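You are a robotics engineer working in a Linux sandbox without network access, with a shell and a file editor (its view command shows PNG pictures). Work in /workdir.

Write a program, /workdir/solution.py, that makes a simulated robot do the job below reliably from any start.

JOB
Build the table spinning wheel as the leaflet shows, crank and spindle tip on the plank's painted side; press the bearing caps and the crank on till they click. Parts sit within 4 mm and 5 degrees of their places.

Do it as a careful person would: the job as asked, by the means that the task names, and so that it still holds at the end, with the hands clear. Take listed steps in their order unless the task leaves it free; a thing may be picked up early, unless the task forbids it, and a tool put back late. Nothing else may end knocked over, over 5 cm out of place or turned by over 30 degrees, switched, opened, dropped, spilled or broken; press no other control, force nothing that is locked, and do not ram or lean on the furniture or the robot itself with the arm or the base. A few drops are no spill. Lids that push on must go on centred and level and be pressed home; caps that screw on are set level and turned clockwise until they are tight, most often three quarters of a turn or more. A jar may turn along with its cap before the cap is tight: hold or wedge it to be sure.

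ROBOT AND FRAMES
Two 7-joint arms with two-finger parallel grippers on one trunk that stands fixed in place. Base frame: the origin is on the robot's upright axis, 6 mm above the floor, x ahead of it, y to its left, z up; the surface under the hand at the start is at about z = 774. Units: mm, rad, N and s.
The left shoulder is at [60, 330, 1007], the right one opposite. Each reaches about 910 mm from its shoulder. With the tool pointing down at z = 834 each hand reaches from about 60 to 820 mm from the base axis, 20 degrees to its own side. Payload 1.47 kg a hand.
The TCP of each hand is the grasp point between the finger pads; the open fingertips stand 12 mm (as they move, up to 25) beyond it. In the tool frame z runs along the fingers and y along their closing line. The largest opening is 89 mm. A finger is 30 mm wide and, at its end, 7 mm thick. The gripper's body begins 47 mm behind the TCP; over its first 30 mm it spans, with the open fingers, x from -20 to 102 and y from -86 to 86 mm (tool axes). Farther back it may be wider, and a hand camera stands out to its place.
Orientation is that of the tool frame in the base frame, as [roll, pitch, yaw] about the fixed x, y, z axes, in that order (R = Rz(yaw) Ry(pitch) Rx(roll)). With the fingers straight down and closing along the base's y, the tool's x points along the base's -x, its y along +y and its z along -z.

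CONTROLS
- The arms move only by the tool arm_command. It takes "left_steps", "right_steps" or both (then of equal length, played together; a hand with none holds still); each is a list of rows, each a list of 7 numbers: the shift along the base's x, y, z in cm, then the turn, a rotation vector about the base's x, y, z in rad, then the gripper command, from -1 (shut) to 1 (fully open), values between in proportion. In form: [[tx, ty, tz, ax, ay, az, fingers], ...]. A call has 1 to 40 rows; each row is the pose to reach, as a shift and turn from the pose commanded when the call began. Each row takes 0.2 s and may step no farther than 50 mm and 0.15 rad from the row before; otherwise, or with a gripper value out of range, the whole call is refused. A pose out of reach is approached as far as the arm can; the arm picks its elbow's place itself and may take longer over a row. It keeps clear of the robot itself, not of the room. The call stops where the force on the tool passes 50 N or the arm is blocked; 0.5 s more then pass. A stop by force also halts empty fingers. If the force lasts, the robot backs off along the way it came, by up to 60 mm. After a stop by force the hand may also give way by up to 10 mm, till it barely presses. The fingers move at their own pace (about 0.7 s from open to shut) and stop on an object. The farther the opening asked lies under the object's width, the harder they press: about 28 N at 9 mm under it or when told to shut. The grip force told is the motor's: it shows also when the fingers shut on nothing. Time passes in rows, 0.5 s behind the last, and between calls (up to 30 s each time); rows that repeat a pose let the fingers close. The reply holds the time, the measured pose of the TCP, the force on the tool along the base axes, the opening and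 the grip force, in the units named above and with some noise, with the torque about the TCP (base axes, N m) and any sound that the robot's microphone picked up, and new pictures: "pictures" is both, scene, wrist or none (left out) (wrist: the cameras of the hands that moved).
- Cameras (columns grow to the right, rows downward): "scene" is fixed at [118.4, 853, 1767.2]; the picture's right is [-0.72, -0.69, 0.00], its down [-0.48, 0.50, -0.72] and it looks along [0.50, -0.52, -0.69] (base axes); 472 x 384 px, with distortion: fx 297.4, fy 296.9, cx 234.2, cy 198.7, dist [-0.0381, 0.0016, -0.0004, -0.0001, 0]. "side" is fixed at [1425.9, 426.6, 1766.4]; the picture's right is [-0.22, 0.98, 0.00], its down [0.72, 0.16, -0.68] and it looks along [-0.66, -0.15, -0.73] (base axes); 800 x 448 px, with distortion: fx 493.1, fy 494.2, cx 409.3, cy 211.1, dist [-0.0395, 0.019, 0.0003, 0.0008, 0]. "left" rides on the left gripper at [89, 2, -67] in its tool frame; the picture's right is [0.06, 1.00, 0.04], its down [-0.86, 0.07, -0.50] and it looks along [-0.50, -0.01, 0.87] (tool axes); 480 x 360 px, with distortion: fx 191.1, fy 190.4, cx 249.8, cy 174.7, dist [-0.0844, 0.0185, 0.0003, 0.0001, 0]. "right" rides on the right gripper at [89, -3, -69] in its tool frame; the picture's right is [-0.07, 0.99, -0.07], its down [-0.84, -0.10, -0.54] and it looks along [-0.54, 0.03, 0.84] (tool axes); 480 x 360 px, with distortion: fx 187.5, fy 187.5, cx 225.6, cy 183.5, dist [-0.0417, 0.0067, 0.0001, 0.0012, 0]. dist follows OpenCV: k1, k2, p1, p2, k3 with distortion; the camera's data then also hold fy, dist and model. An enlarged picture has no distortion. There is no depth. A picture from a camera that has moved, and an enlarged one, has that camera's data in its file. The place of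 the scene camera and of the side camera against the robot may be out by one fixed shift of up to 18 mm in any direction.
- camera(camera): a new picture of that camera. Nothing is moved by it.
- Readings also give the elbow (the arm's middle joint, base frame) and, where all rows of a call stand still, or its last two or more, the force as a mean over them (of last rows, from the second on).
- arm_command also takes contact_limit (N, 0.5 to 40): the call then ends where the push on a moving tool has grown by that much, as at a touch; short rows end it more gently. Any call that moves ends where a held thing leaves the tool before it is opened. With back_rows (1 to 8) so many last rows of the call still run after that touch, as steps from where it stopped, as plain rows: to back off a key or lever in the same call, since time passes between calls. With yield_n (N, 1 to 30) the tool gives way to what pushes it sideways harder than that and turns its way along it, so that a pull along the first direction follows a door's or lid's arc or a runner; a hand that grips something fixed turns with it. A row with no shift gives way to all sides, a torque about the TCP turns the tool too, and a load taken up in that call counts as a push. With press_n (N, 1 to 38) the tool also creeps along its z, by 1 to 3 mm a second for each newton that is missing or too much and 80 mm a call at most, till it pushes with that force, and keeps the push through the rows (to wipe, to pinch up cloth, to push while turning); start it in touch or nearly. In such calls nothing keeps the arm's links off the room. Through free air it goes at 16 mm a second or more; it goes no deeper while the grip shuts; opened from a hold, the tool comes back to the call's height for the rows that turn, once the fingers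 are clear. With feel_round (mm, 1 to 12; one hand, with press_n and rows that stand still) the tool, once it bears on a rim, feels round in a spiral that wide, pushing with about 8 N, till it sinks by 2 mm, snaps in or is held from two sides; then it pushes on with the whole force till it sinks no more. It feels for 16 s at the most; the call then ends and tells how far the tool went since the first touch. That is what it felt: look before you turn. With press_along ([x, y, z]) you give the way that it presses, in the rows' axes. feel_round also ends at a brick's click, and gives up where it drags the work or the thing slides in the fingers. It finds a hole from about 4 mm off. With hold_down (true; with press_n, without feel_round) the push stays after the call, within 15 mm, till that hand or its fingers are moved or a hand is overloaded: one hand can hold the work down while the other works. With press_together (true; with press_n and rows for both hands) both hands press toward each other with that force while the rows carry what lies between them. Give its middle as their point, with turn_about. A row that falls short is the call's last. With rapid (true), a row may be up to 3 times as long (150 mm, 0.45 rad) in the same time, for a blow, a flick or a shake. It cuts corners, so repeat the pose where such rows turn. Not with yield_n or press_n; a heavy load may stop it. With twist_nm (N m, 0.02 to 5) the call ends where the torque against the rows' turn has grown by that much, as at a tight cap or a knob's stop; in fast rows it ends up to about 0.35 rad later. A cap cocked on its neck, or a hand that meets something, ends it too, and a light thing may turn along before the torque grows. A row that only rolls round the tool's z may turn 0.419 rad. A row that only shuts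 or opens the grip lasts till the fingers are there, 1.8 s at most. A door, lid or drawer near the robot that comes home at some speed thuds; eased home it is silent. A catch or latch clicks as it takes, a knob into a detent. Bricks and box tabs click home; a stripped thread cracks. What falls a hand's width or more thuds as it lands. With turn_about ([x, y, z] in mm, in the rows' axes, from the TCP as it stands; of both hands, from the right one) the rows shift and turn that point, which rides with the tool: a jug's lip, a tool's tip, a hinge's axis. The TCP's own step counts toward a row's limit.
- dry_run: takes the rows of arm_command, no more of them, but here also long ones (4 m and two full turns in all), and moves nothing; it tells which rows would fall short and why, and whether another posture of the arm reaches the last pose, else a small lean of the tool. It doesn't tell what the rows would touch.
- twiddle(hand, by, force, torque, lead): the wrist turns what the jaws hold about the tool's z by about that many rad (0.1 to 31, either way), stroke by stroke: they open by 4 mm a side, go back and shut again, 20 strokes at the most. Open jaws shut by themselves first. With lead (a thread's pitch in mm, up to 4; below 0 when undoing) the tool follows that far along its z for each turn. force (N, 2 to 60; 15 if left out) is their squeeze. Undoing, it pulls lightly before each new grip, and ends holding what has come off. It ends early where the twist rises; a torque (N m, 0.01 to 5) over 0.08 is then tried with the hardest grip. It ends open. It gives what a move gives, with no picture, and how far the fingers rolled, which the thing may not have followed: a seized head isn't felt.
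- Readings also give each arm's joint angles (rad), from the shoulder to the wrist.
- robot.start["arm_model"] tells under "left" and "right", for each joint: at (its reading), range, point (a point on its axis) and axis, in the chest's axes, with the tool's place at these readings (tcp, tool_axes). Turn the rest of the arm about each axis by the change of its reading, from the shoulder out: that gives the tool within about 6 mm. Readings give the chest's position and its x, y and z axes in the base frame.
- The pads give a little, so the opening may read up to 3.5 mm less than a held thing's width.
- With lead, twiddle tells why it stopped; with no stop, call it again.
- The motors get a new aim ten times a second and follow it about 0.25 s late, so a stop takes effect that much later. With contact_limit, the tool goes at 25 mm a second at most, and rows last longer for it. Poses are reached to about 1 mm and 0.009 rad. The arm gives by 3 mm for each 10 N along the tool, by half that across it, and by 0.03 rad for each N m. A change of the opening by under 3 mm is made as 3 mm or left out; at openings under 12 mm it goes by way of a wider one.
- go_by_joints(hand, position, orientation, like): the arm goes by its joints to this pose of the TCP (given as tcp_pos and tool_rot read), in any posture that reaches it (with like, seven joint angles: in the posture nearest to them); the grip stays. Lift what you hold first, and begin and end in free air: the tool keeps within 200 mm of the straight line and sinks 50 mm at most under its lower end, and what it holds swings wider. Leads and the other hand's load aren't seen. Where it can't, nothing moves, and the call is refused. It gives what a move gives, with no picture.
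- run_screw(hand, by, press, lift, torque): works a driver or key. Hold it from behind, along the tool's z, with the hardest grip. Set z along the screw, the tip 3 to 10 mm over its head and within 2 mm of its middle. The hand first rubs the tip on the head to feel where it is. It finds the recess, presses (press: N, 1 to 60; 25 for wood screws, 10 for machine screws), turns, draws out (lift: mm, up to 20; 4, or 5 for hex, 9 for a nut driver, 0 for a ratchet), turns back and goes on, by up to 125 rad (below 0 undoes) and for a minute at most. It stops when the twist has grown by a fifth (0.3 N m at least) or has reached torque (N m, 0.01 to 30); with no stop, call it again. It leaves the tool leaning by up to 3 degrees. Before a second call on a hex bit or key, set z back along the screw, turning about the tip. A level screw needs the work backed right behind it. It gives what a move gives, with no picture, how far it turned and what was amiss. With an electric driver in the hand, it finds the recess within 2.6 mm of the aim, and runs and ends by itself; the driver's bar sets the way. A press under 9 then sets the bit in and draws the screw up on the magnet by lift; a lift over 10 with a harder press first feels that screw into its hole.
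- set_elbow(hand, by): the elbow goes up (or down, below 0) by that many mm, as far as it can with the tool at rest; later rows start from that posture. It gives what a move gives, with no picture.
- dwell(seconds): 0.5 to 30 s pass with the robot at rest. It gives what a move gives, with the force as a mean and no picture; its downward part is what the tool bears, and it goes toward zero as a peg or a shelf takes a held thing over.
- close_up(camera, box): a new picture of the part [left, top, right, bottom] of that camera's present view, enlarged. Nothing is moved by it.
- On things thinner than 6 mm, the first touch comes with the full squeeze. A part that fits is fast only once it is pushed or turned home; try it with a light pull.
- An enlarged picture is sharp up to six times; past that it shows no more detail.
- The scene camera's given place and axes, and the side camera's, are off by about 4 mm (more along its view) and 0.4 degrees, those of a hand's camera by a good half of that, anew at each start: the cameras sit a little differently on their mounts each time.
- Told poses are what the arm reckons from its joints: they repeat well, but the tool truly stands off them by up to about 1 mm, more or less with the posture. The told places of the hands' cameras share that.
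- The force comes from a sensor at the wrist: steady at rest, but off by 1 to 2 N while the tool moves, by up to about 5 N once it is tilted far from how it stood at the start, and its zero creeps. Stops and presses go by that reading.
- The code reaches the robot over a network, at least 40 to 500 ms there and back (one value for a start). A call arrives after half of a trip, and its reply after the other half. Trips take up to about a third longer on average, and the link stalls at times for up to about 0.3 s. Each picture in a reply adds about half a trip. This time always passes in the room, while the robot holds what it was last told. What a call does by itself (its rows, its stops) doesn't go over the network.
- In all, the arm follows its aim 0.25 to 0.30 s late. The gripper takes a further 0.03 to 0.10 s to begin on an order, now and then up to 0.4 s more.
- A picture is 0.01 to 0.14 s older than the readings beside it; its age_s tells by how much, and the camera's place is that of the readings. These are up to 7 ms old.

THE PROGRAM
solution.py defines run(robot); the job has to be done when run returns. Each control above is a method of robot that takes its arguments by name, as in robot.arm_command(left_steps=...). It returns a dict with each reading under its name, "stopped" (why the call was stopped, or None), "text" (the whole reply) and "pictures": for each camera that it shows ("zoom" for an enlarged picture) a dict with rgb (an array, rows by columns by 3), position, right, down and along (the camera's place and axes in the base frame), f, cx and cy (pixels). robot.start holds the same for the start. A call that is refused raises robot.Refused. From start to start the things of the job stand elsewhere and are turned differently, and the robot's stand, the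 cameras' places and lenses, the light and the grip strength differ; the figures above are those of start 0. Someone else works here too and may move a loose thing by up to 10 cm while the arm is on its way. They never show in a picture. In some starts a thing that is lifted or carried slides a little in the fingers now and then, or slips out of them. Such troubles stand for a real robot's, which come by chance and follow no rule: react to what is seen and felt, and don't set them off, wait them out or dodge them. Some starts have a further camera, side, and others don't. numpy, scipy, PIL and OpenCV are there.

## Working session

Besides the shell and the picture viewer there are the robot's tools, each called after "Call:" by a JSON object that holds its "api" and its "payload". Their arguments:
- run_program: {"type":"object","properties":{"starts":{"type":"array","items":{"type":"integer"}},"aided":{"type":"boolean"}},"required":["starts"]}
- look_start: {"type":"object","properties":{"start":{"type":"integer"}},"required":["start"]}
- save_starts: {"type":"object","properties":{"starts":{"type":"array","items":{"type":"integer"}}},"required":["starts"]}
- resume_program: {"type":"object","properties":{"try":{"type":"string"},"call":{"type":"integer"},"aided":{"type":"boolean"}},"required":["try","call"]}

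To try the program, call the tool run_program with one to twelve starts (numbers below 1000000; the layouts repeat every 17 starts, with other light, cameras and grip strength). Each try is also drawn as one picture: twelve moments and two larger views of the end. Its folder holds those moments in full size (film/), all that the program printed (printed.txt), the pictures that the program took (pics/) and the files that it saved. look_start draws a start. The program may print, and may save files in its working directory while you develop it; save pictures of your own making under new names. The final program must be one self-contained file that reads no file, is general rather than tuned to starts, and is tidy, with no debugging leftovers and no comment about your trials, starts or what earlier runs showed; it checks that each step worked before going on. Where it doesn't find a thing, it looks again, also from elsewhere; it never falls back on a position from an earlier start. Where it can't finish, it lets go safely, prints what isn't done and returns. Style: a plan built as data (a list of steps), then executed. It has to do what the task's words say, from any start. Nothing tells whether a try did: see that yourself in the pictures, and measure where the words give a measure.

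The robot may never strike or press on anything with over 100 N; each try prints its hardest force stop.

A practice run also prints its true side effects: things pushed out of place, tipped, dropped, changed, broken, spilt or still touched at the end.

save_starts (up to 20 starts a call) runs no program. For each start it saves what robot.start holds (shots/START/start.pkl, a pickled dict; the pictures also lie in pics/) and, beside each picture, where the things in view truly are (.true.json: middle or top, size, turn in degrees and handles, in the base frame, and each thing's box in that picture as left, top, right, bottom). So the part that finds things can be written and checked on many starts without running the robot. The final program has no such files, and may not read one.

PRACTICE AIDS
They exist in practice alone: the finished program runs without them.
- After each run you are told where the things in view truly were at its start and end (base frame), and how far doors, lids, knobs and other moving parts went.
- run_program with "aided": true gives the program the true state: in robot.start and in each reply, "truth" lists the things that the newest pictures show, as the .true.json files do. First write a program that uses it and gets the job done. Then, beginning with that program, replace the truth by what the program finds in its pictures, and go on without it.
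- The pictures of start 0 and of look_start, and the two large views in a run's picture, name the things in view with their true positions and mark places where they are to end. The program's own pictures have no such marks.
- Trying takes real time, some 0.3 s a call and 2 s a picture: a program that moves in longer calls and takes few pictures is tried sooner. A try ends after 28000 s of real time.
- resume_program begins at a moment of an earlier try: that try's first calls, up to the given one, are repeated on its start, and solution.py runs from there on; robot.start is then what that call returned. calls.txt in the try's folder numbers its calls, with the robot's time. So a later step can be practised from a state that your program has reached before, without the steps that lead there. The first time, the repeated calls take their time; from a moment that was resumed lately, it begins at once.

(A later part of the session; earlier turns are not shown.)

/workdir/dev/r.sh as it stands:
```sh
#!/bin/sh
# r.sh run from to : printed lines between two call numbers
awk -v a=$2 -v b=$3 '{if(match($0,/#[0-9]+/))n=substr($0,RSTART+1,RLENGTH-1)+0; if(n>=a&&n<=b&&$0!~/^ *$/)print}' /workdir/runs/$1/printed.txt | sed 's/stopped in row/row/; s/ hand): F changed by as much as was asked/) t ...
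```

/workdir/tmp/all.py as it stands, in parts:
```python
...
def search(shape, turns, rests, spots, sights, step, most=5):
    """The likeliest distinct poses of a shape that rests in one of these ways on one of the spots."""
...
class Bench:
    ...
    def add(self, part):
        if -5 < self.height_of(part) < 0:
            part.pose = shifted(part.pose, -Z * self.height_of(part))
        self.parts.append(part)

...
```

Call:
{"api": "run_program", "payload": {"starts": [100,101,102,103,104,105,106,107,108,109,110,111]}}

```text
start 100: the program ran to its end; ended at 1118 s after 514 calls; force stops 0; side effects: none; picture: runs/031_start100/film.png
truly, at the start (base frame, mm): spinning wheel plank middle [540.0, 121.0, 818.0], turned 140.0 degrees; tall post middle [649.0, -241.0, 858.0], turned -91.0 degrees; short post middle [678.0, 371.0, 829.0], turned 165.0 degrees; tall post middle [651.0, -145.0, 858.0], turned -91.0 degrees; short post middle [696.0, 436.0, 829.0], turned -106.0 degrees; spoked wheel middle [549.0, -216.0, 892.0], turned 92.0 degrees; green spindle middle [580.0, 548.0, 830.0], turned 74.0 degrees; distaff middle [495.0, 428.0, 871.0], turned -40.0 degrees; dressed wool cone middle [554.0, 491.0, 836.0], turned -51.0 degrees; blue yarn bobbin middle [580.0, 406.0, 830.0], turned -50.0 degrees; bearing cap middle [711.0, -228.0, 820.0], turned -104.0 degrees; bearing cap middle [717.0, -161.0, 820.0], turned 62.0 degrees; red crank middle [690.0, 521.0, 827.0], turned 49.0 degrees; spindle parts board middle [605.0, 467.0, 811.0], turned 74.0 degrees; wheel parts board middle [612.0, -192.0, 844.0], turned 89.0 degrees
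truly, at the end (base frame, mm): spinning wheel plank middle [540.0, 121.0, 818.0], turned 140.0 degrees; tall post middle [624.0, 94.0, 861.0], turned -40.0 degrees; short post middle [414.0, 195.0, 833.0], turned 140.0 degrees; tall post middle [580.0, 42.0, 861.0], turned -40.0 degrees; short post middle [447.0, 233.0, 833.0], turned -41.0 degrees; spoked wheel middle [608.0, 74.0, 917.0], turned 139.0 degrees; green spindle middle [444.0, 229.0, 862.0], turned 139.0 degrees; distaff middle [465.0, 122.0, 874.0], turned -112.0 degrees; dressed wool cone middle [465.0, 121.0, 936.0], turned 83.0 degrees; blue yarn bobbin middle [527.0, 195.0, 834.0], turned 2.0 degrees; bearing cap middle [624.0, 94.0, 932.0], turned -40.0 degrees; bearing cap middle [580.0, 42.0, 932.0], turned 139.0 degrees; red crank middle [648.0, 122.0, 898.0], turned 139.0 degrees; saffron mortar middle [558.0, 797.0, 821.0], turned -88.0 degrees; spindle parts board middle [606.0, 464.0, 811.0], turned 74.0 degrees; brass pestle middle [665.0, 771.0, 800.0], turned 168.0 degrees
truly, parts that move: pepper mill drawer slides from 0 (shut) to 70 (open) mm: -0 at the start, -0 to -0 on the way, -0 at the end

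start 101: the program ran to its end; ended at 1610 s after 667 calls; force stops 0; side effects: none; picture: runs/031_start101/film.png
truly, at the start (base frame, mm): spinning wheel plank middle [542.0, 167.0, 807.0], turned 15.0 degrees; tall post middle [568.0, 520.0, 847.0], turned 106.0 degrees; short post middle [551.0, -125.0, 818.0], turned 95.0 degrees; tall post middle [595.0, 425.0, 847.0], turned 106.0 degrees; short post middle [562.0, -193.0, 818.0], turned 99.0 degrees; spoked wheel middle [676.0, 499.0, 887.0], turned -74.0 degrees; green spindle middle [720.0, -246.0, 818.0], turned -81.0 degrees; distaff middle [746.0, -97.0, 860.0], turned -14.0 degrees; dressed wool cone middle [689.0, -177.0, 824.0], turned 22.0 degrees; blue yarn bobbin middle [614.0, -123.0, 819.0], turned 153.0 degrees; bearing cap middle [499.0, 488.0, 808.0], turned 65.0 degrees; bearing cap middle [545.0, 400.0, 808.0], turned 51.0 degrees; red crank middle [582.0, -239.0, 816.0], turned 121.0 degrees; spindle parts board middle [660.0, -181.0, 799.0], turned -81.0 degrees; wheel parts board middle [620.0, 483.0, 833.0], turned -74.0 degrees
truly, at the end (base frame, mm): spinning wheel plank middle [542.0, 167.0, 807.0], turned 15.0 degrees; tall post middle [470.0, 112.0, 851.0], turned 15.0 degrees; short post middle [679.0, 230.0, 822.0], turned -165.0 degrees; tall post middle [452.0, 181.0, 851.0], turned -165.0 degrees; short post middle [692.0, 180.0, 822.0], turned 15.0 degrees; spoked wheel middle [464.0, 138.0, 908.0], turned 15.0 degrees; green spindle middle [691.0, 185.0, 852.0], turned 15.0 degrees; distaff middle [587.0, 230.0, 864.0], turned 0.0 degrees; dressed wool cone middle [587.0, 230.0, 928.0], turned 145.0 degrees; blue yarn bobbin middle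 [611.0, 135.0, 822.0], turned -43.0 degrees; bearing cap middle [470.0, 112.0, 924.0], turned 15.0 degrees; bearing cap middle [452.0, 181.0, 924.0], turned -165.0 degrees; red crank middle [480.0, 76.0, 889.0], turned 15.0 degrees; saffron mortar middle [514.0, 771.0, 808.0], turned -84.0 degrees; brass pestle middle [623.0, 753.0, 787.0], turned 172.0 degrees; pepper mill crank middle [813.0, 753.0, 968.0], turned to 0.0 degrees (shut 0.0, open 360.0)
truly, parts that move: pepper mill crank turns from 0 (shut) to 360 (open) degrees: 0 at the start, 0 to 0 on the way, 0 at the end

start 102: the program ran to its end; ended at 1060 s after 453 calls; force stops 0; side effects: none; picture: runs/031_start102/film.png
truly, at the start (base frame, mm): spinning wheel plank middle [512.0, -13.0, 806.0], turned 30.0 degrees; tall post middle [586.0, -333.0, 847.0], turned 76.0 degrees; short post middle [640.0, 379.0, 818.0], turned 64.0 degrees; tall post middle [560.0, -427.0, 847.0], turned 75.0 degrees; short post middle [609.0, 317.0, 818.0], turned -26.0 degrees; spoked wheel middle [667.0, -406.0, 887.0], turned -105.0 degrees; green spindle middle [706.0, 182.0, 818.0], turned -116.0 degrees; distaff middle [814.0, 288.0, 860.0], turned 155.0 degrees; dressed wool cone middle [727.0, 229.0, 824.0], turned -91.0 degrees; blue yarn bobbin middle [727.0, 327.0, 818.0], turned 99.0 degrees; bearing cap middle [514.0, -300.0, 808.0], turned -10.0 degrees; bearing cap middle [483.0, -409.0, 808.0], turned -59.0 degrees; red crank middle [576.0, 254.0, 815.0], turned -49.0 degrees; small green t-shirt middle [466.0, 748.0, 809.0], its own corners (two of the hem, then the upper outer ends) [[441.0, 702.0, 781.0], [453.0, 766.0, 781.0], [453.0, 835.0, 781.0], [497.0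, 679.0, 781.0]], the middle of its top edge [485.0, 801.0, 802.0], 20% lying open; small wicker basket middle [460.0, 747.0, 811.0], turned -95.0 degrees; saffron mortar middle [677.0, 646.0, 808.0], turned -95.0 degrees
truly, at the end (base frame, mm): spinning wheel plank middle [512.0, -13.0, 806.0], turned 30.0 degrees; tall post middle [423.0, -24.0, 851.0], turned 30.0 degrees; short post middle [653.0, 39.0, 822.0], turned 30.0 degrees; tall post middle [458.0, -85.0, 851.0], turned 30.0 degrees; short post middle [627.0, 84.0, 822.0], turned -150.0 degrees; spoked wheel middle [444.0, -62.0, 908.0], turned 29.0 degrees; green spindle middle [651.0, 42.0, 852.0], turned 30.0 degrees; distaff middle [539.0, 59.0, 864.0], turned 51.0 degrees; dressed wool cone middle [539.0, 60.0, 927.0], turned 179.0 degrees; blue yarn bobbin middle [589.0, -26.0, 822.0], turned 59.0 degrees; bearing cap middle [423.0, -24.0, 923.0], turned 30.0 degrees; bearing cap middle [458.0, -85.0, 923.0], turned -150.0 degrees; red crank middle [476.0, -118.0, 888.0], turned 29.0 degrees; small green t-shirt middle [466.0, 748.0, 809.0], its own corners (two of the hem, then the upper outer ends) [[441.0, 702.0, 781.0], [453.0, 766.0, 781.0], [453.0, 835.0, 781.0], [497.0, 679.0, 781.0]], the middle of its top edge [485.0, 801.0, 802.0], 20% lying open; small wicker basket middle [460.0, 747.0, 811.0], turned -95.0 degrees; saffron mortar middle [677.0, 646.0, 808.0], turned -95.0 degrees
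truly, parts that move: pepper mill crank turns from 0 (shut) to 360 (open) degrees: 0 at the start, 0 to 0 on the way, 0 at the end

start 103: the program ran to its end; ended at 839 s after 427 calls; force stops 0; side effects: none; picture: runs/031_start103/film.png
truly, at the start (base frame, mm): spinning wheel plank middle [463.0, 94.0, 817.0], turned -24.0 degrees; tall post middle [587.0, 575.0, 855.0], turned 70.0 degrees; short post middle [520.0, -165.0, 828.0], turned 110.0 degrees; tall post middle [555.0, 487.0, 855.0], turned 70.0 degrees; short post middle [541.0, -227.0, 828.0], turned 110.0 degrees; spoked wheel middle [658.0, 499.0, 894.0], turned -110.0 degrees; green spindle middle [697.0, -250.0, 828.0], turned -70.0 degrees; distaff middle [697.0, -107.0, 868.0], turned 127.0 degrees; dressed wool cone middle [652.0, -204.0, 834.0], turned -103.0 degrees; blue yarn bobbin middle [605.0, -123.0, 828.0], turned 163.0 degrees; bearing cap middle [516.0, 579.0, 819.0], turned 69.0 degrees; bearing cap middle [485.0, 499.0, 819.0], turned 57.0 degrees; red crank middle [571.0, -273.0, 826.0], turned 135.0 degrees
truly, at the end (base frame, mm): spinning wheel plank middle [463.0, 94.0, 817.0], turned -24.0 degrees; tall post middle [377.0, 95.0, 859.0], turned -24.0 degrees; short post middle [600.0, 60.0, 832.0], turned -24.0 degrees; tall post middle [404.0, 156.0, 859.0], turned -24.0 degrees; short post middle [581.0, 15.0, 832.0], turned -24.0 degrees; spoked wheel middle [387.0, 119.0, 913.0], turned -24.0 degrees; green spindle middle [583.0, 19.0, 860.0], turned -24.0 degrees; distaff middle [533.0, 114.0, 872.0], turned -123.0 degrees; dressed wool cone middle [533.0, 115.0, 932.0], turned -22.0 degrees; blue yarn bobbin middle [495.0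, 29.0, 832.0], turned 64.0 degrees; bearing cap middle [377.0, 95.0, 928.0], turned 156.0 degrees; bearing cap middle [404.0, 156.0, 928.0], turned 157.0 degrees; red crank middle [363.0, 63.0, 895.0], turned -24.0 degrees; wheel parts board middle [606.0, 518.0, 842.0], turned -110.0 degrees; saffron mortar middle [587.0, 814.0, 820.0], turned -90.0 degrees; small green t-shirt middle [368.0, 896.0, 821.0], its own corners (two of the hem, then the upper outer ends) [[348.0, 848.0, 794.0], [353.0, 914.0, 793.0], [347.0, 982.0, 794.0], [405.0, 831.0, 794.0]], the middle of its top edge [383.0, 951.0, 814.0], 20% lying open
truly, parts that move: pepper mill crank turns from 0 (shut) to 360 (open) degrees: 0 at the start, 0 to 0 on the way, 0 at the end

start 104: the program ran to its end; ended at 947 s after 480 calls; force stops 0; side effects: none; picture: runs/031_start104/film.png
truly, at the start (base frame, mm): spinning wheel plank middle [461.0, -7.0, 819.0], turned -2.0 degrees; tall post middle [607.0, -401.0, 858.0], turned -89.0 degrees; short post middle [704.0, 276.0, 830.0], turned -82.0 degrees; tall post middle [603.0, -306.0, 858.0], turned 90.0 degrees; short post middle [695.0, 342.0, 830.0], turned 8.0 degrees; spoked wheel middle [510.0, -358.0, 897.0], turned 92.0 degrees; green spindle middle [543.0, 397.0, 830.0], turned 98.0 degrees; distaff middle [515.0, 253.0, 871.0], turned 30.0 degrees; dressed wool cone middle [538.0, 309.0, 836.0], turned -93.0 degrees; blue yarn bobbin middle [639.0, 263.0, 831.0], turned -25.0 degrees; bearing cap middle [659.0, -398.0, 820.0], turned -81.0 degrees; bearing cap middle [673.0, -282.0, 820.0], turned -84.0 degrees; red crank middle [654.0, 405.0, 828.0], turned 7.0 degrees; small green t-shirt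 middle [351.0, 737.0, 822.0], its own corners (two of the hem, then the upper outer ends) [[329.0, 689.0, 795.0], [337.0, 755.0, 795.0], [333.0, 823.0, 795.0], [386.0, 670.0, 795.0]], the middle of its top edge [367.0, 791.0, 815.0], 20% lying open; small wicker basket middle [345.0, 735.0, 825.0], turned -92.0 degrees; saffron mortar middle [568.0, 648.0, 822.0], turned -92.0 degrees
truly, at the end (base frame, mm): spinning wheel plank middle [461.0, -7.0, 819.0], turned -2.0 degrees; tall post middle [379.0, -38.0, 862.0], turned -2.0 degrees; short post middle [605.0, 11.0, 834.0], turned 178.0 degrees; tall post middle [382.0, 31.0, 862.0], turned 178.0 degrees; short post middle [603.0, -38.0, 834.0], turned -3.0 degrees; spoked wheel middle [380.0, -10.0, 917.0], turned -3.0 degrees; green spindle middle [603.0, -34.0, 863.0], turned -3.0 degrees; distaff middle [520.0, 38.0, 875.0], turned -33.0 degrees; dressed wool cone middle [520.0, 38.0, 936.0], turned -126.0 degrees; blue yarn bobbin middle [516.0, -57.0, 834.0], turned -50.0 degrees; bearing cap middle [379.0, -38.0, 932.0], turned 178.0 degrees; bearing cap middle [382.0, 31.0, 932.0], turned 178.0 degrees; red crank middle [377.0, -72.0, 898.0], turned -3.0 degrees; saffron mortar middle [568.0, 648.0, 822.0], turned -92.0 degrees; small green t-shirt middle [351.0, 737.0, 822.0], its own corners (two of the hem, then the upper outer ends) [[329.0, 689.0, 795.0], [337.0, 755.0, 795.0], [333.0, 823.0, 795.0], [386.0, 670.0, 795.0]], the middle of its top edge [367.0, 791.0, 815.0], 20% lying open; small wicker basket middle [345.0, 735.0, 825.0], turned -92.0 degrees
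truly, parts that move: pepper mill crank turns from 0 (shut) to 360 (open) degrees: 0 at the start, 0 to 0 on the way, 0 at the end; pepper mill drawer slides from 0 (shut) to 70 (open) mm: -0 at the start, -0 to -0 on the way, -0 at the end

start 105: the program ran to its end; ended at 833 s after 430 calls; force stops 0; side effects: none; picture: runs/031_start105/film.png
truly, at the start (base frame, mm): spinning wheel plank middle [542.0, 63.0, 820.0], turned 123.0 degrees; tall post middle [715.0, 442.0, 860.0], turned 75.0 degrees; short post middle [570.0, -214.0, 831.0], turned 87.0 degrees; tall post middle [689.0, 347.0, 860.0], turned 75.0 degrees; short post middle [572.0, -282.0, 831.0], turned 97.0 degrees; spoked wheel middle [796.0, 369.0, 901.0], turned -105.0 degrees; green spindle middle [721.0, -358.0, 832.0], turned -89.0 degrees; distaff middle [768.0, -214.0, 874.0], turned -126.0 degrees; dressed wool cone middle [688.0, -263.0, 838.0], turned -18.0 degrees; blue yarn bobbin middle [640.0, -196.0, 832.0], turned 43.0 degrees; bearing cap middle [636.0, 445.0, 821.0], turned -39.0 degrees; bearing cap middle [636.0, 365.0, 821.0], turned -58.0 degrees; red crank middle [603.0, -348.0, 829.0], turned -13.0 degrees
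truly, at the end (base frame, mm): spinning wheel plank middle [542.0, 63.0, 820.0], turned 123.0 degrees; tall post middle [617.0, 12.0, 864.0], turned -58.0 degrees; short post middle [441.0, 174.0, 835.0], turned 123.0 degrees; tall post middle [557.0, -26.0, 864.0], turned -57.0 degrees; short post middle [484.0, 201.0, 835.0], turned 122.0 degrees; spoked wheel middle [595.0, -3.0, 921.0], turned 122.0 degrees; green spindle middle [481.0, 199.0, 865.0], turned 123.0 degrees; distaff middle [469.0, 86.0, 877.0], turned -142.0 degrees; dressed wool cone middle [468.0, 87.0, 941.0], turned 35.0 degrees; blue yarn bobbin middle [552.0, 139.0, 836.0], turned 75.0 degrees; bearing cap middle [617.0, 12.0, 937.0], turned -58.0 degrees; bearing cap middle [557.0, -26.0, 937.0], turned 122.0 degrees; red crank middle [649.0, 32.0, 902.0], turned 122.0 degrees; small green t-shirt middle [512.0, 772.0, 822.0], its own corners (two of the hem, then the upper outer ends) [[487.0, 726.0, 795.0], [499.0, 791.0, 794.0], [500.0, 859.0, 794.0], [543.0, 703.0, 794.0]], the middle of its top edge [532.0, 825.0, 815.0], 20% lying open; small wicker basket middle [506.0, 771.0, 825.0], turned -96.0 degrees; saffron mortar middle [722.0, 669.0, 821.0], turned -96.0 degrees
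truly, parts that move: pepper mill crank turns from 0 (shut) to 360 (open) degrees: 0 at the start, 0 to 0 on the way, 0 at the end

start 106: the program ran to its end; ended at 982 s after 486 calls; force stops 0; side effects: none; picture: runs/031_start106/film.png
truly, at the start (base frame, mm): spinning wheel plank middle [661.0, 78.0, 801.0], turned -147.0 degrees; tall post middle [638.0, 445.0, 839.0], turned 95.0 degrees; short post middle [616.0, -118.0, 812.0], turned 85.0 degrees; tall post middle [646.0, 352.0, 839.0], turned 96.0 degrees; short post middle [609.0, -183.0, 812.0], turned 90.0 degrees; spoked wheel middle [735.0, 406.0, 877.0], turned -85.0 degrees; green spindle middle [741.0, -270.0, 812.0], turned -95.0 degrees; distaff middle [801.0, -140.0, 852.0], turned 38.0 degrees; dressed wool cone middle [733.0, -221.0, 818.0], turned 177.0 degrees; blue yarn bobbin middle [677.0, -107.0, 812.0], turned -105.0 degrees; bearing cap middle [572.0, 431.0, 802.0], turned 25.0 degrees; bearing cap middle [575.0, 321.0, 802.0], turned -82.0 degrees; red crank middle [596.0, -273.0, 809.0], turned -175.0 degrees; spindle parts board middle [702.0, -196.0, 793.0], turned -95.0 degrees; wheel parts board middle [679.0, 402.0, 826.0], turned -85.0 degrees
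truly, at the end (base frame, mm): spinning wheel plank middle [661.0, 78.0, 801.0], turned -147.0 degrees; tall post middle [710.0, 150.0, 843.0], turned 33.0 degrees; short post middle [556.0, -18.0, 815.0], turned 33.0 degrees; tall post middle [746.0, 92.0, 843.0], turned 33.0 degrees; short post middle [530.0, 23.0, 815.0], turned -148.0 degrees; spoked wheel middle [723.0, 129.0, 897.0], turned -147.0 degrees; green spindle middle [533.0, 19.0, 844.0], turned -147.0 degrees; distaff middle [639.0, 8.0, 855.0], turned 146.0 degrees; dressed wool cone middle [640.0, 9.0, 916.0], turned 136.0 degrees; blue yarn bobbin middle [589.0, 87.0, 816.0], turned 123.0 degrees; bearing cap middle [709.0, 150.0, 912.0], turned -147.0 degrees; bearing cap middle [747.0, 92.0, 912.0], turned 33.0 degrees; red crank middle [690.0, 180.0, 878.0], turned -147.0 degrees; small green t-shirt middle [393.0, 796.0, 805.0], its own corners (two of the hem, then the upper outer ends) [[376.0, 747.0, 777.0], [377.0, 813.0, 777.0], [368.0, 880.0, 777.0], [434.0, 733.0, 777.0]], the middle of its top edge [405.0, 852.0, 798.0], 20% lying open; saffron mortar middle [617.0, 727.0, 804.0], turned -87.0 degrees; small wicker basket middle [388.0, 795.0, 807.0], turned -87.0 degrees
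truly, parts that move: pepper mill crank turns from 0 (shut) to 360 (open) degrees: 0 at the start, 0 to 0 on the way, 0 at the end

start 107: the program ran to its end; ended at 1030 s after 476 calls; force stops 0; side effects: none; picture: runs/031_start107/film.png
truly, at the start (base frame, mm): spinning wheel plank middle [525.0, 22.0, 816.0], turned -21.0 degrees; tall post middle [553.0, 473.0, 856.0], turned 99.0 degrees; short post middle [525.0, -226.0, 828.0], turned -177.0 degrees; tall post middle [568.0, 378.0, 856.0], turned 99.0 degrees; short post middle [529.0, -293.0, 827.0], turned -88.0 degrees; spoked wheel middle [655.0, 441.0, 895.0], turned -81.0 degrees; green spindle middle [676.0, -363.0, 828.0], turned -87.0 degrees; distaff middle [718.0, -220.0, 869.0], turned 151.0 degrees; dressed wool cone middle [644.0, -277.0, 834.0], turned 2.0 degrees; blue yarn bobbin middle [590.0, -244.0, 828.0], turned 111.0 degrees; bearing cap middle [485.0, 441.0, 818.0], turned 33.0 degrees; bearing cap middle [488.0, 364.0, 818.0], turned 123.0 degrees; red crank middle [524.0, -380.0, 825.0], turned -93.0 degrees; spindle parts board middle [625.0, -293.0, 809.0], turned -87.0 degrees
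truly, at the end (base frame, mm): spinning wheel plank middle [525.0, 22.0, 816.0], turned -21.0 degrees; tall post middle [436.0, 18.0, 860.0], turned -21.0 degrees; short post middle [669.0, -6.0, 831.0], turned 159.0 degrees; tall post middle [461.0, 83.0, 860.0], turned -21.0 degrees; short post middle [651.0, -53.0, 831.0], turned 159.0 degrees; spoked wheel middle [446.0, 44.0, 916.0], turned -21.0 degrees; green spindle middle [653.0, -47.0, 861.0], turned -21.0 degrees; distaff middle [596.0, 46.0, 873.0], turned -94.0 degrees; dressed wool cone middle [596.0, 47.0, 935.0], turned 87.0 degrees; blue yarn bobbin middle [562.0, -44.0, 832.0], turned 106.0 degrees; bearing cap middle [436.0, 18.0, 931.0], turned -21.0 degrees; bearing cap middle [461.0, 83.0, 931.0], turned 159.0 degrees; red crank middle [423.0, -15.0, 897.0], turned -21.0 degrees; saffron mortar middle [545.0, 701.0, 819.0], turned -87.0 degrees; small green t-shirt middle [322.0, 772.0, 819.0], its own corners (two of the hem, then the upper outer ends) [[304.0, 723.0, 792.0], [306.0, 788.0, 792.0], [297.0, 856.0, 792.0], [362.0, 708.0, 792.0]], the middle of its top edge [333.0, 827.0, 812.0], 20% lying open; brass pestle middle [652.0, 676.0, 797.0], turned 169.0 degrees
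truly, parts that move: pepper mill crank turns from 0 (shut) to 360 (open) degrees: 0 at the start, 0 to 0 on the way, 0 at the end

start 108: the program ran to its end; ended at 915 s after 447 calls; force stops 0; side effects: none; picture: runs/031_start108/film.png
truly, at the start (base frame, mm): spinning wheel plank middle [537.0, -116.0, 821.0], turned 135.0 degrees; tall post middle [692.0, -500.0, 861.0], turned -84.0 degrees; short post middle [737.0, 215.0, 833.0], turned 114.0 degrees; tall post middle [682.0, -403.0, 861.0], turned -84.0 degrees; short post middle [714.0, 279.0, 833.0], turned -74.0 degrees; spoked wheel middle [593.0, -441.0, 896.0], turned 90.0 degrees; green spindle middle [552.0, 304.0, 833.0], turned 109.0 degrees; distaff middle [552.0, 155.0, 874.0], turned 16.0 degrees; dressed wool cone middle [611.0, 217.0, 839.0], turned -57.0 degrees; blue yarn bobbin middle [648.0, 172.0, 833.0], turned -138.0 degrees; bearing cap middle [770.0, -468.0, 823.0], turned 126.0 degrees; bearing cap middle [727.0, -408.0, 823.0], turned 111.0 degrees; red crank middle [651.0, 340.0, 830.0], turned 149.0 degrees; spindle parts board middle [621.0, 251.0, 814.0], turned 109.0 degrees
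truly, at the end (base frame, mm): spinning wheel plank middle [537.0, -116.0, 821.0], turned 135.0 degrees; tall post middle [620.0, -150.0, 865.0], turned -45.0 degrees; short post middle [416.0, -30.0, 836.0], turned -46.0 degrees; tall post middle [570.0, -200.0, 865.0], turned -45.0 degrees; short post middle [453.0, 6.0, 836.0], turned -45.0 degrees; spoked wheel middle [599.0, -170.0, 922.0], turned 134.0 degrees; green spindle middle [450.0, 3.0, 866.0], turned 134.0 degrees; distaff middle [461.0, -109.0, 878.0], turned -15.0 degrees; dressed wool cone middle [461.0, -109.0, 941.0], turned -73.0 degrees; blue yarn bobbin middle [531.0, -41.0, 837.0], turned -64.0 degrees; bearing cap middle [620.0, -150.0, 937.0], turned -46.0 degrees; bearing cap middle [569.0, -200.0, 937.0], turned -46.0 degrees; red crank middle [645.0, -126.0, 902.0], turned 134.0 degrees; small green t-shirt middle [346.0, 634.0, 824.0], its own corners (two of the hem, then the upper outer ends) [[329.0, 584.0, 797.0], [330.0, 650.0, 796.0], [320.0, 718.0, 796.0], [388.0, 571.0, 796.0]], the middle of its top edge [357.0, 690.0, 817.0], 20% lying open; saffron mortar middle [571.0, 567.0, 823.0], turned -86.0 degrees; small wicker basket middle [341.0, 632.0, 827.0], turned -86.0 degrees
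truly, parts that move: pepper mill crank turns from 0 (shut) to 360 (open) degrees: 0 at the start, 0 to 0 on the way, 0 at the end; pepper mill drawer slides from 0 (shut) to 70 (open) mm: -0 at the start, -0 to -0 on the way, -0 at the end

start 109: the program ran to its end; ended at 1211 s after 482 calls; force stops 0; side effects: none; picture: runs/031_start109/film.png
truly, at the start (base frame, mm): spinning wheel plank middle [484.0, 149.0, 807.0], turned 158.0 degrees; tall post middle [610.0, 486.0, 846.0], turned 93.0 degrees; short post middle [508.0, -141.0, 818.0], turned -98.0 degrees; tall post middle [615.0, 390.0, 846.0], turned 93.0 degrees; short post middle [502.0, -207.0, 818.0], turned 85.0 degrees; spoked wheel middle [707.0, 443.0, 885.0], turned -87.0 degrees; green spindle middle [637.0, -295.0, 818.0], turned -95.0 degrees; distaff middle [697.0, -161.0, 858.0], turned -19.0 degrees; dressed wool cone middle [629.0, -199.0, 824.0], turned -99.0 degrees; blue yarn bobbin middle [598.0, -155.0, 818.0], turned 161.0 degrees; bearing cap middle [546.0, 503.0, 808.0], turned 165.0 degrees; bearing cap middle [537.0, 397.0, 808.0], turned 85.0 degrees; red crank middle [501.0, -269.0, 815.0], turned 79.0 degrees; spindle parts board middle [597.0, -220.0, 799.0], turned -95.0 degrees; wheel parts board middle [650.0, 440.0, 832.0], turned -87.0 degrees
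truly, at the end (base frame, mm): spinning wheel plank middle [484.0, 150.0, 807.0], turned 158.0 degrees; tall post middle [572.0, 152.0, 849.0], turned 158.0 degrees; short post middle [343.0, 179.0, 821.0], turned -22.0 degrees; tall post middle [547.0, 88.0, 849.0], turned -22.0 degrees; short post middle [360.0, 226.0, 821.0], turned 158.0 degrees; spoked wheel middle [563.0, 127.0, 905.0], turned 158.0 degrees; green spindle middle [359.0, 222.0, 850.0], turned 158.0 degrees; distaff middle [413.0, 127.0, 862.0], turned -144.0 degrees; dressed wool cone middle [413.0, 127.0, 924.0], turned -16.0 degrees; blue yarn bobbin middle [449.0, 215.0, 822.0], turned -116.0 degrees; bearing cap middle [572.0, 152.0, 920.0], turned -21.0 degrees; bearing cap middle [547.0, 88.0, 920.0], turned -22.0 degrees; red crank middle [586.0, 185.0, 886.0], turned 158.0 degrees; small green t-shirt middle [433.0, 876.0, 810.0], its own corners (two of the hem, then the upper outer ends) [[410.0, 829.0, 783.0], [420.0, 894.0, 782.0], [418.0, 963.0, 782.0], [466.0, 808.0, 782.0]], the middle of its top edge [451.0, 930.0, 803.0], 20% lying open; saffron mortar middle [647.0, 780.0, 809.0], turned -94.0 degrees; small wicker basket middle [428.0, 875.0, 813.0], turned -94.0 degrees
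truly, parts that move: pepper mill crank turns from 0 (shut) to 360 (open) degrees: 0 at the start, 0 to 0 on the way, 0 at the end

start 110: the program ran to its end; ended at 835 s after 417 calls; force stops 0; side effects: none; picture: runs/031_start110/film.png
truly, at the start (base frame, mm): spinning wheel plank middle [488.0, -98.0, 802.0], turned 144.0 degrees; tall post middle [675.0, -448.0, 841.0], turned 91.0 degrees; short post middle [736.0, 173.0, 813.0], turned -82.0 degrees; tall post middle [673.0, -352.0, 841.0], turned -89.0 degrees; short post middle [726.0, 239.0, 813.0], turned -82.0 degrees; spoked wheel middle [579.0, -402.0, 880.0], turned 91.0 degrees; green spindle middle [574.0, 295.0, 813.0], turned 98.0 degrees; distaff middle [545.0, 150.0, 854.0], turned 128.0 degrees; dressed wool cone middle [584.0, 230.0, 819.0], turned 74.0 degrees; blue yarn bobbin middle [649.0, 183.0, 813.0], turned 61.0 degrees; bearing cap middle [747.0, -433.0, 803.0], turned -112.0 degrees; bearing cap middle [747.0, -356.0, 803.0], turned 167.0 degrees; red crank middle [689.0, 330.0, 810.0], turned 62.0 degrees; spindle parts board middle [631.0, 230.0, 794.0], turned 98.0 degrees
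truly, at the end (base frame, mm): spinning wheel plank middle [488.0, -98.0, 802.0], turned 144.0 degrees; tall post middle [574.0, -119.0, 845.0], turned 144.0 degrees; short post middle [357.0, -33.0, 817.0], turned 144.0 degrees; tall post middle [533.0, -175.0, 845.0], turned -36.0 degrees; short post middle [386.0, 7.0, 817.0], turned 144.0 degrees; spoked wheel middle [558.0, -141.0, 901.0], turned 144.0 degrees; green spindle middle [383.0, 3.0, 846.0], turned 144.0 degrees; distaff middle [413.0, -103.0, 858.0], turned 62.0 degrees; dressed wool cone middle [412.0, -103.0, 920.0], turned 54.0 degrees; blue yarn bobbin middle [470.0, -26.0, 817.0], turned 145.0 degrees; bearing cap middle [574.0, -119.0, 916.0], turned 143.0 degrees; bearing cap middle [533.0, -175.0, 916.0], turned -37.0 degrees; red crank middle [596.0, -90.0, 882.0], turned 144.0 degrees; saffron mortar middle [542.0, 578.0, 804.0], turned -87.0 degrees; small green t-shirt middle [318.0, 647.0, 805.0], its own corners (two of the hem, then the upper outer ends) [[301.0, 598.0, 778.0], [302.0, 664.0, 777.0], [292.0, 731.0, 777.0], [359.0, 584.0, 777.0]], the middle of its top edge [329.0, 703.0, 798.0], 20% lying open; pomegranate half middle [526.0, 768.0, 793.0], turned 69.0 degrees
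truly, parts that move: pepper mill crank turns from 0 (shut) to 360 (open) degrees: 0 at the start, 0 to 0 on the way, 0 at the end; pepper mill drawer slides from 0 (shut) to 70 (open) mm: -0 at the start, -0 to -0 on the way, -0 at the end

start 111: the program ran to its end; ended at 916 s after 436 calls; force stops 0; side effects: none; picture: runs/031_start111/film.png
truly, at the start (base frame, mm): spinning wheel plank middle [626.0, -100.0, 811.0], turned 98.0 degrees; tall post middle [577.0, -413.0, 852.0], turned 83.0 degrees; short post middle [611.0, 337.0, 822.0], turned -100.0 degrees; tall post middle [566.0, -511.0, 852.0], turned 83.0 degrees; short post middle [598.0, 269.0, 823.0], turned -11.0 degrees; spoked wheel middle [669.0, -473.0, 892.0], turned -97.0 degrees; green spindle middle [728.0, 164.0, 823.0], turned -101.0 degrees; distaff middle [804.0, 296.0, 865.0], turned 53.0 degrees; dressed wool cone middle [735.0, 264.0, 829.0], turned -171.0 degrees; blue yarn bobbin middle [696.0, 331.0, 823.0], turned -97.0 degrees; bearing cap middle [512.0, -425.0, 813.0], turned 33.0 degrees; bearing cap middle [504.0, -493.0, 813.0], turned -177.0 degrees; red crank middle [587.0, 204.0, 820.0], turned -163.0 degrees; small green t-shirt middle [468.0, 660.0, 813.0], its own corners (two of the hem, then the upper outer ends) [[443.0, 614.0, 786.0], [455.0, 679.0, 785.0], [456.0, 747.0, 786.0], [498.0, 591.0, 786.0]], the middle of its top edge [488.0, 713.0, 806.0], 20% lying open; small wicker basket middle [462.0, 659.0, 816.0], turned -96.0 degrees; pomegranate half middle [693.0, 746.0, 801.0], turned 60.0 degrees
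truly, at the end (base frame, mm): spinning wheel plank middle [626.0, -100.0, 811.0], turned 98.0 degrees; tall post middle [603.0, -188.0, 855.0], turned -82.0 degrees; short post middle [631.0, 50.0, 826.0], turned -82.0 degrees; tall post middle [673.0, -178.0, 855.0], turned -82.0 degrees; short post middle [580.0, 44.0, 826.0], turned -82.0 degrees; spoked wheel middle [646.0, -182.0, 913.0], turned 97.0 degrees; green spindle middle [625.0, 49.0, 856.0], turned 98.0 degrees; distaff middle [569.0, -48.0, 869.0], turned 121.0 degrees; dressed wool cone middle [569.0, -48.0, 932.0], turned -178.0 degrees; blue yarn bobbin middle [667.0, -34.0, 827.0], turned 166.0 degrees; bearing cap middle [603.0, -188.0, 928.0], turned 98.0 degrees; bearing cap middle [673.0, -178.0, 928.0], turned -82.0 degrees; red crank middle [710.0, -173.0, 893.0], turned 97.0 degrees; small green t-shirt middle [468.0, 660.0, 813.0], its own corners (two of the hem, then the upper outer ends) [[443.0, 614.0, 786.0], [455.0, 679.0, 785.0], [456.0, 747.0, 786.0], [498.0, 591.0, 786.0]], the middle of its top edge [488.0, 713.0, 806.0], 20% lying open; small wicker basket middle [462.0, 659.0, 816.0], turned -96.0 degrees; saffron mortar middle [677.0, 556.0, 812.0], turned -96.0 degrees
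truly, parts that move: pepper mill crank turns from 0 (shut) to 360 (open) degrees: 0 at the start, 0 to 0 on the way, 0 at the end; pepper mill drawer slides from 0 (shut) to 70 (open) mm: -0 at the start, -0 to -0 on the way, -0 at the end
```

```bash
cd /workdir; cat dev/t.sh; for s in 100 101 102 103 104 105 106 107 108 109 110 111; do echo "--$s snaps $(grep -c snap runs/031_start$s/printed.txt)"; grep -E "Trouble|SLIDE|FIND|STRAIGHTEN|Not done|built|thud|Traceback|Error|refused" runs/031_start$s/printed.txt | cut -c1-130; done
```

```text
#!/bin/sh
# troubles only, repeats folded
for d in "$@"; do echo "--- $d"; python3 - $d <<'P'
import sys,re
n='';out=[];seen={}
for l in open(f'/workdir/runs/{sys.argv[1]}/printed.txt'):
    m=re.search(r'#(\d+)',l)
    if m: n=m[1]
    if re.search(r'Trouble|Not done|built|FIND|SLIDE|STRAIGHTEN|CHAOS|refused|heard: [^st]|handover|Error|blocked|passed|WRONG|LEANS|leant|unwind',l):
        t=' '.join(re.sub(r'#\d+','',l).split()).replace('Trouble: ','T:')[:110];k=re.sub(r'\[.*','',t)
        seen[k]=seen.get(k,0)+1
        if seen[k]<=2: out.append(n+' '+t)
print(' | '.join(out),{k:v for k,v in seen.items() if v>2} or '')
P
done
--100 snaps 3
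Trouble: the wool cone left the fingers
  #446 FIND wool cone [528.5 374.9 930.8]
The spinning wheel is built.
--101 snaps 3
Trouble: the short post left the fingers
  #276 FIND short post [678.7 229.6 901.5]
Trouble: the fingers missed the short post
Trouble: the short post is not where it was
  #330 FIND short post [650.1 299.1 796.7]
Trouble: the rear short post does not go in
Trouble: the rear short post does not go in
Trouble: the rear short post does not go in
Trouble: the rear short post has slid in the fingers
Trouble: the short post has to be taken anew
Trouble: the short post has moved
The spinning wheel is built.
--102 snaps 3
The spinning wheel is built.
--103 snaps 3
The spinning wheel is built.
--104 snaps 3
Trouble: the bobbin is not where it was
  #428 FIND bobbin [639.  262.2 830.7]
The spinning wheel is built.
--105 snaps 3
The spinning wheel is built.
--106 snaps 3
Trouble: the crank has slid in the fingers
Trouble: the crank has to be taken anew
The spinning wheel is built.
--107 snaps 3
   #177 heard: thud | stopped in row 12 (left hand): the held thing left the tool [-0.5, -0.9, -0.6]
Trouble: the bearing cap left the fingers
  #195 FIND bearing cap [449.3 136.2 972.9]
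The spinning wheel is built.
--108 snaps 3
The spinning wheel is built.
--109 snaps 3
Trouble: the tall post left the fingers
  #103 FIND tall post [600.6 398.3 945.6]
The spinning wheel is built.
--110 snaps 3
Trouble: the rear tall post is not seen in its place
The spinning wheel is built.
--111 snaps 3
The spinning wheel is built.
```

```bash
cd /workdir; sh dev/r.sh 031_start101 268 480 | cut -c1-150 | head -120; sh dev/final.sh 031_start10[0-9] 2>/dev/null | head -5; cat dev/final.sh
```

```text
 #269 slab [ 0. 0.7 -0. ] 0.67
 #272 slab [-0. 0.1 -0. ] 0.96
 #276 see tall post 0.54 d[ 0.7 -0.4 -0.1] r[0. 0.3 0.6] 
 #276 see tall post 0.41 d[-0.2 0.3 0.1] r[-0.3 0.2 -0.5] 
 #276 see wheel 0.59 d[ 0.4 0.1 -0.2] r[-0. -0. 0.] 
 #276 see bearing cap 0.58 d[ 0.6 -0.8 -0.6] r[ 0.8 -0.6 1.5] 
 #276 see bearing cap 0.58 d[-0.8 -0.1 -0. ] r[0.1 0.2 0.1] 
 #276 see crank 0.63 d[1.4 0.2 0.2] r[-0.7 -0. 1.1] 
 #276 FIND short post [678.7 229.6 901.5]
 unwind left [-1.4 0.3 1. 1.4 -0.2 1.6 0.1]
 #282 best [651.5 297.7 786. ] [ 0.2 -1. -0.1] 0.49 
 #286 best [651.3 297.4 787.8] [ 0.2 -1. -0.2] 0.43 
 #286 best [650.5 299.2 795.3] [ 0.3 -0.9 -0.4] 0.75 
== #286 t=660 rear short post
 pick left lean [28, 0] open 32
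 #288 see short post 0.70 d[-0.3 -0.1 -0. ] r[ 0. 0. -0.] 
Trouble: the fingers missed the short post
== #298 review
 #304 slab [-0.8 -0.6 0. ] 0.51
 #307 slab [ 0.1 0.5 -0. ] 0.69
 #310 slab [-0.2 0.3 -0. ] 0.96
 #314 see tall post 0.53 d[-0.1 -0.2 0.2] r[-0. 0. 0.1] 
 #314 see tall post 0.42 d[0.2 0.2 0.1] r[ 0.2 -0.3 0. ] 
 #314 see wheel 0.59 d[-0.2 -0.1 0.3] r[-0. -0. -0.] 
 #314 see bearing cap 0.61 d[-0.4 -0.6 -0.6] r[ 0.4 -0.1 0.2] 
 #314 see bearing cap 0.57 d[0. 0.1 0.1] r[0.1 0. 0. ] 
 #314 see crank 0.63 d[0.1 0.1 0.1] r[-0.1 0.2 0.2] 
== #314 t=736 rear short post
 pick left lean [28, 0] open 32
 #316 see short post 0.04 d[0.3 0.2 0. ] r[ 0. 0. -2.2] 
Trouble: the short post is not where it was
== #316 review
 #320 slab [-0.9 -0.7 0. ] 0.55
 #323 slab [ 0. 0.4 -0. ] 0.67
 #326 slab [-0.3 0.3 -0. ] 0.95
 #330 see tall post 0.53 d[-0.1 0.3 0. ] r[-0. -0. -0.] 
 #330 see tall post 0.41 d[0. 0.1 0.2] r[ 0.1 -0.1 0.1] 
 #330 see wheel 0.56 d[ 0.1 0.2 -0. ] r[-0. -0. 0.1] 
 #330 see bearing cap 0.58 d[-0.1 0.2 -0.3] r[ 0.3 -0.2 -0.1] 
 #330 see bearing cap 0.54 d[0.2 0.2 0.1] r[0.2 0.1 0. ] 
 #330 see crank 0.62 d[0.2 0.3 0.1] r[-0. -0. -0.1] 
 #330 FIND short post [650.1 299.1 796.7]
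 #334 best [574. 331.6 779.1] [ 0. -1. -0.] 0.59 
 #338 best [574.3 331.4 780. ] [ 0. -1. -0.] 0.62 
== #338 t=814 rear short post
 pick left lean [1, 0] open 32
 #340 see short post 0.62 d[ 0.7 -0.2 -0. ] r[0. 0. 0.4] 
 #345 see HELD short post 0.75 d[-0.7 -0. 0.3] r[0. 1.7 0.1] 
 #349 see HELD short post 0.76 d[-0.3 0.4 -0.1] r[-0.2 0.5 -0. ] 
 #350 row 13 (left) touch [0.3, 1.3, -0.6]
== #353 t=850 rear short post
 pick left lean [45, 45] open 32
 #355 see short post 0.73 d[-0.2 1. -0. ] r[-0. -0. 0.1] 
 #360 see HELD short post 0.80 d[-7. -0.1 5.7] r[0. 9.7 0.1] 
 #368 see HELD short post 0.83 d[-0.1 0.3 0.2] r[-0.4 -2.1 0.2] 
 #369 see plank 0.92 d[ 0.3 0.1 -0. ] r[0. 0. 0.1] 
 #372 row 5 (left) touch [1.3, 1.2, -0.1]
 #376 row 5 (left) touch [1.3, 1.2, -0.5]
 #381 row 5 (left) touch [1.3, 1.3, -0.4]
 #386 row 5 (left) touch [1.2, 1.4, -0.9]
 #390 row 5 (left) touch [1.3, 1.1, 0.0]
 #392 the left tool went since the first touch: [1.5, 1.3, -1.9] [-2.7, 2.4, 8.8]
 #393 short 11.7 w 21.6
 #394 see HELD short post 0.76 d[-1.1 -0. -2.4] r[ 0.5 0.9 -0.7] 
Trouble: the rear short post does not go in
== #394 review
 #401 see HELD short post 0.81 d[ 0.2 0.1 -0.4] r[ 0. 0.3 -0.2] 
 #402 see plank 0.98 d[ 0.2 -0.8 0. ] r[-0. -0. 0.] 
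 #404 row 5 (left) touch [1.4, 1.4, -0.4]
 #409 row 5 (left) touch [1.3, 1.6, -0.1]
 #415 row 5 (left) touch [1.2, 1.4, -0.4]
 #420 row 5 (left) touch [1.1, 1.5, -0.4]
 #425 row 5 (left) touch [1.2, 1.4, -0.4]
 #427 the left tool went since the first touch: [-0.4, 0.9, -1.7] [-1.9, 0.7, 8.6]
 #428 short 12.6 w 21.6
 #429 see HELD short post 0.80 d[-0.4 -0. -1.6] r[-0. 0.8 0.1] 
Trouble: the rear short post does not go in
== #429 review
 #435 slab [-0.9 -0.7 0. ] 0.63
 #438 see HELD short post 0.76 d[-0.1 -0.2 0.5] r[ 0.1 -1.1 0.2] 
 #439 see plank 0.98 d[ 0. 0.3 -0. ] r[-0. -0. 0.] 
 #441 row 5 (left) touch [0.9, 1.2, -0.4]
 #447 row 5 (left) touch [1.4, 0.8, 0.0]
 #451 row 5 (left) touch [1.4, 0.6, -0.5]
 #455 row 5 (left) touch [1.3, 1.0, -0.2]
 #461 row 5 (left) touch [1.1, 1.1, -0.2]
 #463 the left tool went since the first touch: [1.6, 0.3, -5.3] [-1.9, 3.2, 7.4]
 #464 short 8.3 w 21.6
 #465 see HELD short post 0.59 d[-1.6 0.2 -0.5] r[ 0. -3.2 -0.2] 
Trouble: the rear short post does not go in
== #465 review
 #472 see HELD short post 0.68 d[1.4 0. 3.3] r[ -0.1 -15. 0. ] 
 #473 see plank 0.98 d[0.1 0.2 0. ] r[-0. -0. -0.] 
Trouble: the rear short post has slid in the fingers
== #473 review
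 #477 see HELD short post 0.72 d[0.6 0. 0.4] r[-0.2 -1.7 0. ] 
 #480 see HELD short post 0.72 d[ 0. -0.1 -0.2] r[ 0. -0.7 -0. ] 
#!/bin/sh
# offsets seen in the last review (only those over 2 mm or 2.5 deg)
for d in "$@"; do python3 - $d <<'P'
import sys,re,numpy as np
t=open(f'/workdir/runs/{sys.argv[1]}/printed.txt').read();o=[]
for m in re.finditer(r'off ([a-z ]+) \[(.*?)\] \[(.*?)\]',t[t.rfind('review'):]):
    d,r=(np.array(m[k].split(),float) for k in(2,3));r[abs(r)>8]=0
    if np.linalg.norm(d)>2 or np.linalg.norm(r)>2.5: o.append('%s %s %s'%(m[1],' '.join(m[2].split()),'r '+' '.join(m[3].split()) if np.linalg.norm(r)>2.5 else ''))
print(sys.argv[1],t.strip().split('\n')[-1][:40],'|',' | '.join(o))
P
done
```

```bash
cd /workdir; cat src/*.py > tmp/final.py; python - <<'E'
import ast,re,collections
s=open('tmp/final.py').read();t=ast.parse(s)
words=collections.Counter(re.findall(r'[A-Za-z_]\w*',s))
defs=set()
for n in ast.walk(t):
    if isinstance(n,(ast.FunctionDef,ast.ClassDef)): defs.add(n.name)
    if isinstance(n,ast.Name) and isinstance(n.ctx,ast.Store): defs.add(n.id)
    if isinstance(n,ast.Attribute) and isinstance(n.ctx,ast.Store): defs.add(n.attr)
    if isinstance(n,ast.alias): defs.add(n.asname or n.name)
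    if isinstance(n,ast.arg): defs.add(n.arg)
loads=set(n.id for n in ast.walk(t) if isinstance(n,ast.Name) and isinstance(n.ctx,ast.Load))|set(n.attr for n in ast.walk(t) if isinstance(n,ast.Attribute) and isinstance(n.ctx,ast.Load))
print('never loaded',sorted(defs-loads))
for f in ast.walk(t):
    if isinstance(f,ast.FunctionDef):
        L={n.id for n in ast.walk(f) if isinstance(n,ast.Name) and isinstance(n.ctx,ast.Load)}
        S={n.id for n in ast.walk(f) if isinstance(n,ast.Name) and isinstance(n.ctx,ast.Store)}|{a.arg for a in f.args.args}
        u=S-L-{'_','self'}
        if u: print(f.name,u)
print('long',collections.Counter(min(len(l)//5*5,140) for l in s.split('\n') if len(l)>120))
print([l for l in s.split('\n') if re.search(r'\bprint\(|\bopen\(|truth|pickle|TODO|debug',l)])
E
python -m pyflakes tmp/final.py 2>&1 | head -3; grep -n "#" tmp/final.py | grep -v "# -----" | cut -c1-190; awk 'length>120 {print FILENAME":"FNR": "length}' src/*.py | wc -l; sed -n 1,30p src/a_geometry.py
```

```text
never loaded ['_', 'on_level', 'run']
long Counter({120: 14, 125: 6, 130: 4})
['                print(f"Trouble: {trouble}")', '    print(f"Not done: {\', \'.join(left)}" if left else "The spinning wheel is built.")']
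python3.13: No module named pyflakes
124:        self.lines = np.zeros((0, 9))   # point, tangent, way to the brighter side if known
125:        self.flanks = np.zeros((0, 6))  # point on a lathe axis, radius, the profile's direction
126:        self.skin = np.zeros((0, 4))    # point, colour
412:    turns: int          # in so many turns about its z it looks the same
413:    stored: np.ndarray  # its pose on a parts board
414:    downs: tuple        # what may point down when it lies loose; it is set down on the first
416:    cradle: tuple = ()  # half length, inner and outer half gap and height of the cheeks that it is stored in
417:    tips: tuple = ()    # how far the closing fingers may tip it in its cradle
418:    play: float = 5     # the room between it and each open finger
451:WHEEL_PARTS = TALL_POST, WHEEL, CAP  # these share one parts board, the rest the other
458:    seat: np.ndarray      # the part's place in the plank's frame
459:    depth: float          # how far it slides in
460:    on: tuple = ()        # the steps whose parts bear it, if the plank does not
462:    press_at: float = 0   # where on its z the part is pressed till it clicks, if it does
463:    back_at: float = 0    # where on its z the bearer has to be held against that push
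995:# How far a fit may shift (mm) and turn (rad) a thing.
1163:ROUTE_SPANS = (0, np.inf), (0, 640), (0, 560), (0, 480), (530, 560), (600, 640), (680, 700)  # from the shoulder
1188:    offset: np.ndarray  # the part's pose in the tool frame
1190:    bias: float = None  # how much farther off than it is the camera sees it
1191:    aim: np.ndarray = None  # the pose of the tool that was found free for putting it in
1328:PAD_SPOTS = [(depth, aside, cost + 0.05 * abs(aside))  # from the pads' tip, from their middle, cost
1753:AMID_CLUTTER = 0.7  # what a match is worth beside the work, where other things may look like the part
2235:SOCKET_REACH = 12  # a foot that is sunk this near to a socket stands in it
2236:TRUE, MENDABLE = 0.75, 2.5  # between these shares of the tolerance a fitted part is set right where it is
2237:CLICK_SHARE = 0.2  # of its depth a part may stand out till it is pressed home
24
"""Builds the table spinning wheel with two arms, guided by the hand cameras.

Lengths are in mm, angles in rad, forces in N; a pose is a 4 x 4 matrix in the base frame.
"""
import itertools
import re
from collections import Counter, namedtuple
from contextlib import suppress
from dataclasses import dataclass
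from functools import cached_property, lru_cache

import cv2
import numpy as np
from scipy.optimize import least_squares
from scipy.spatial import ConvexHull, cKDTree
from scipy.spatial.transform import Rotation

# ---------------------------------------------------------------------------- poses

X, Y, Z = np.eye(3)
PI = np.pi
norm = np.linalg.norm
inv = np.linalg.inv


def unit(v):
    v = np.asarray(v, float)
    return v / np.maximum(norm(v, axis=-1, keepdims=True), 1e-9)
```

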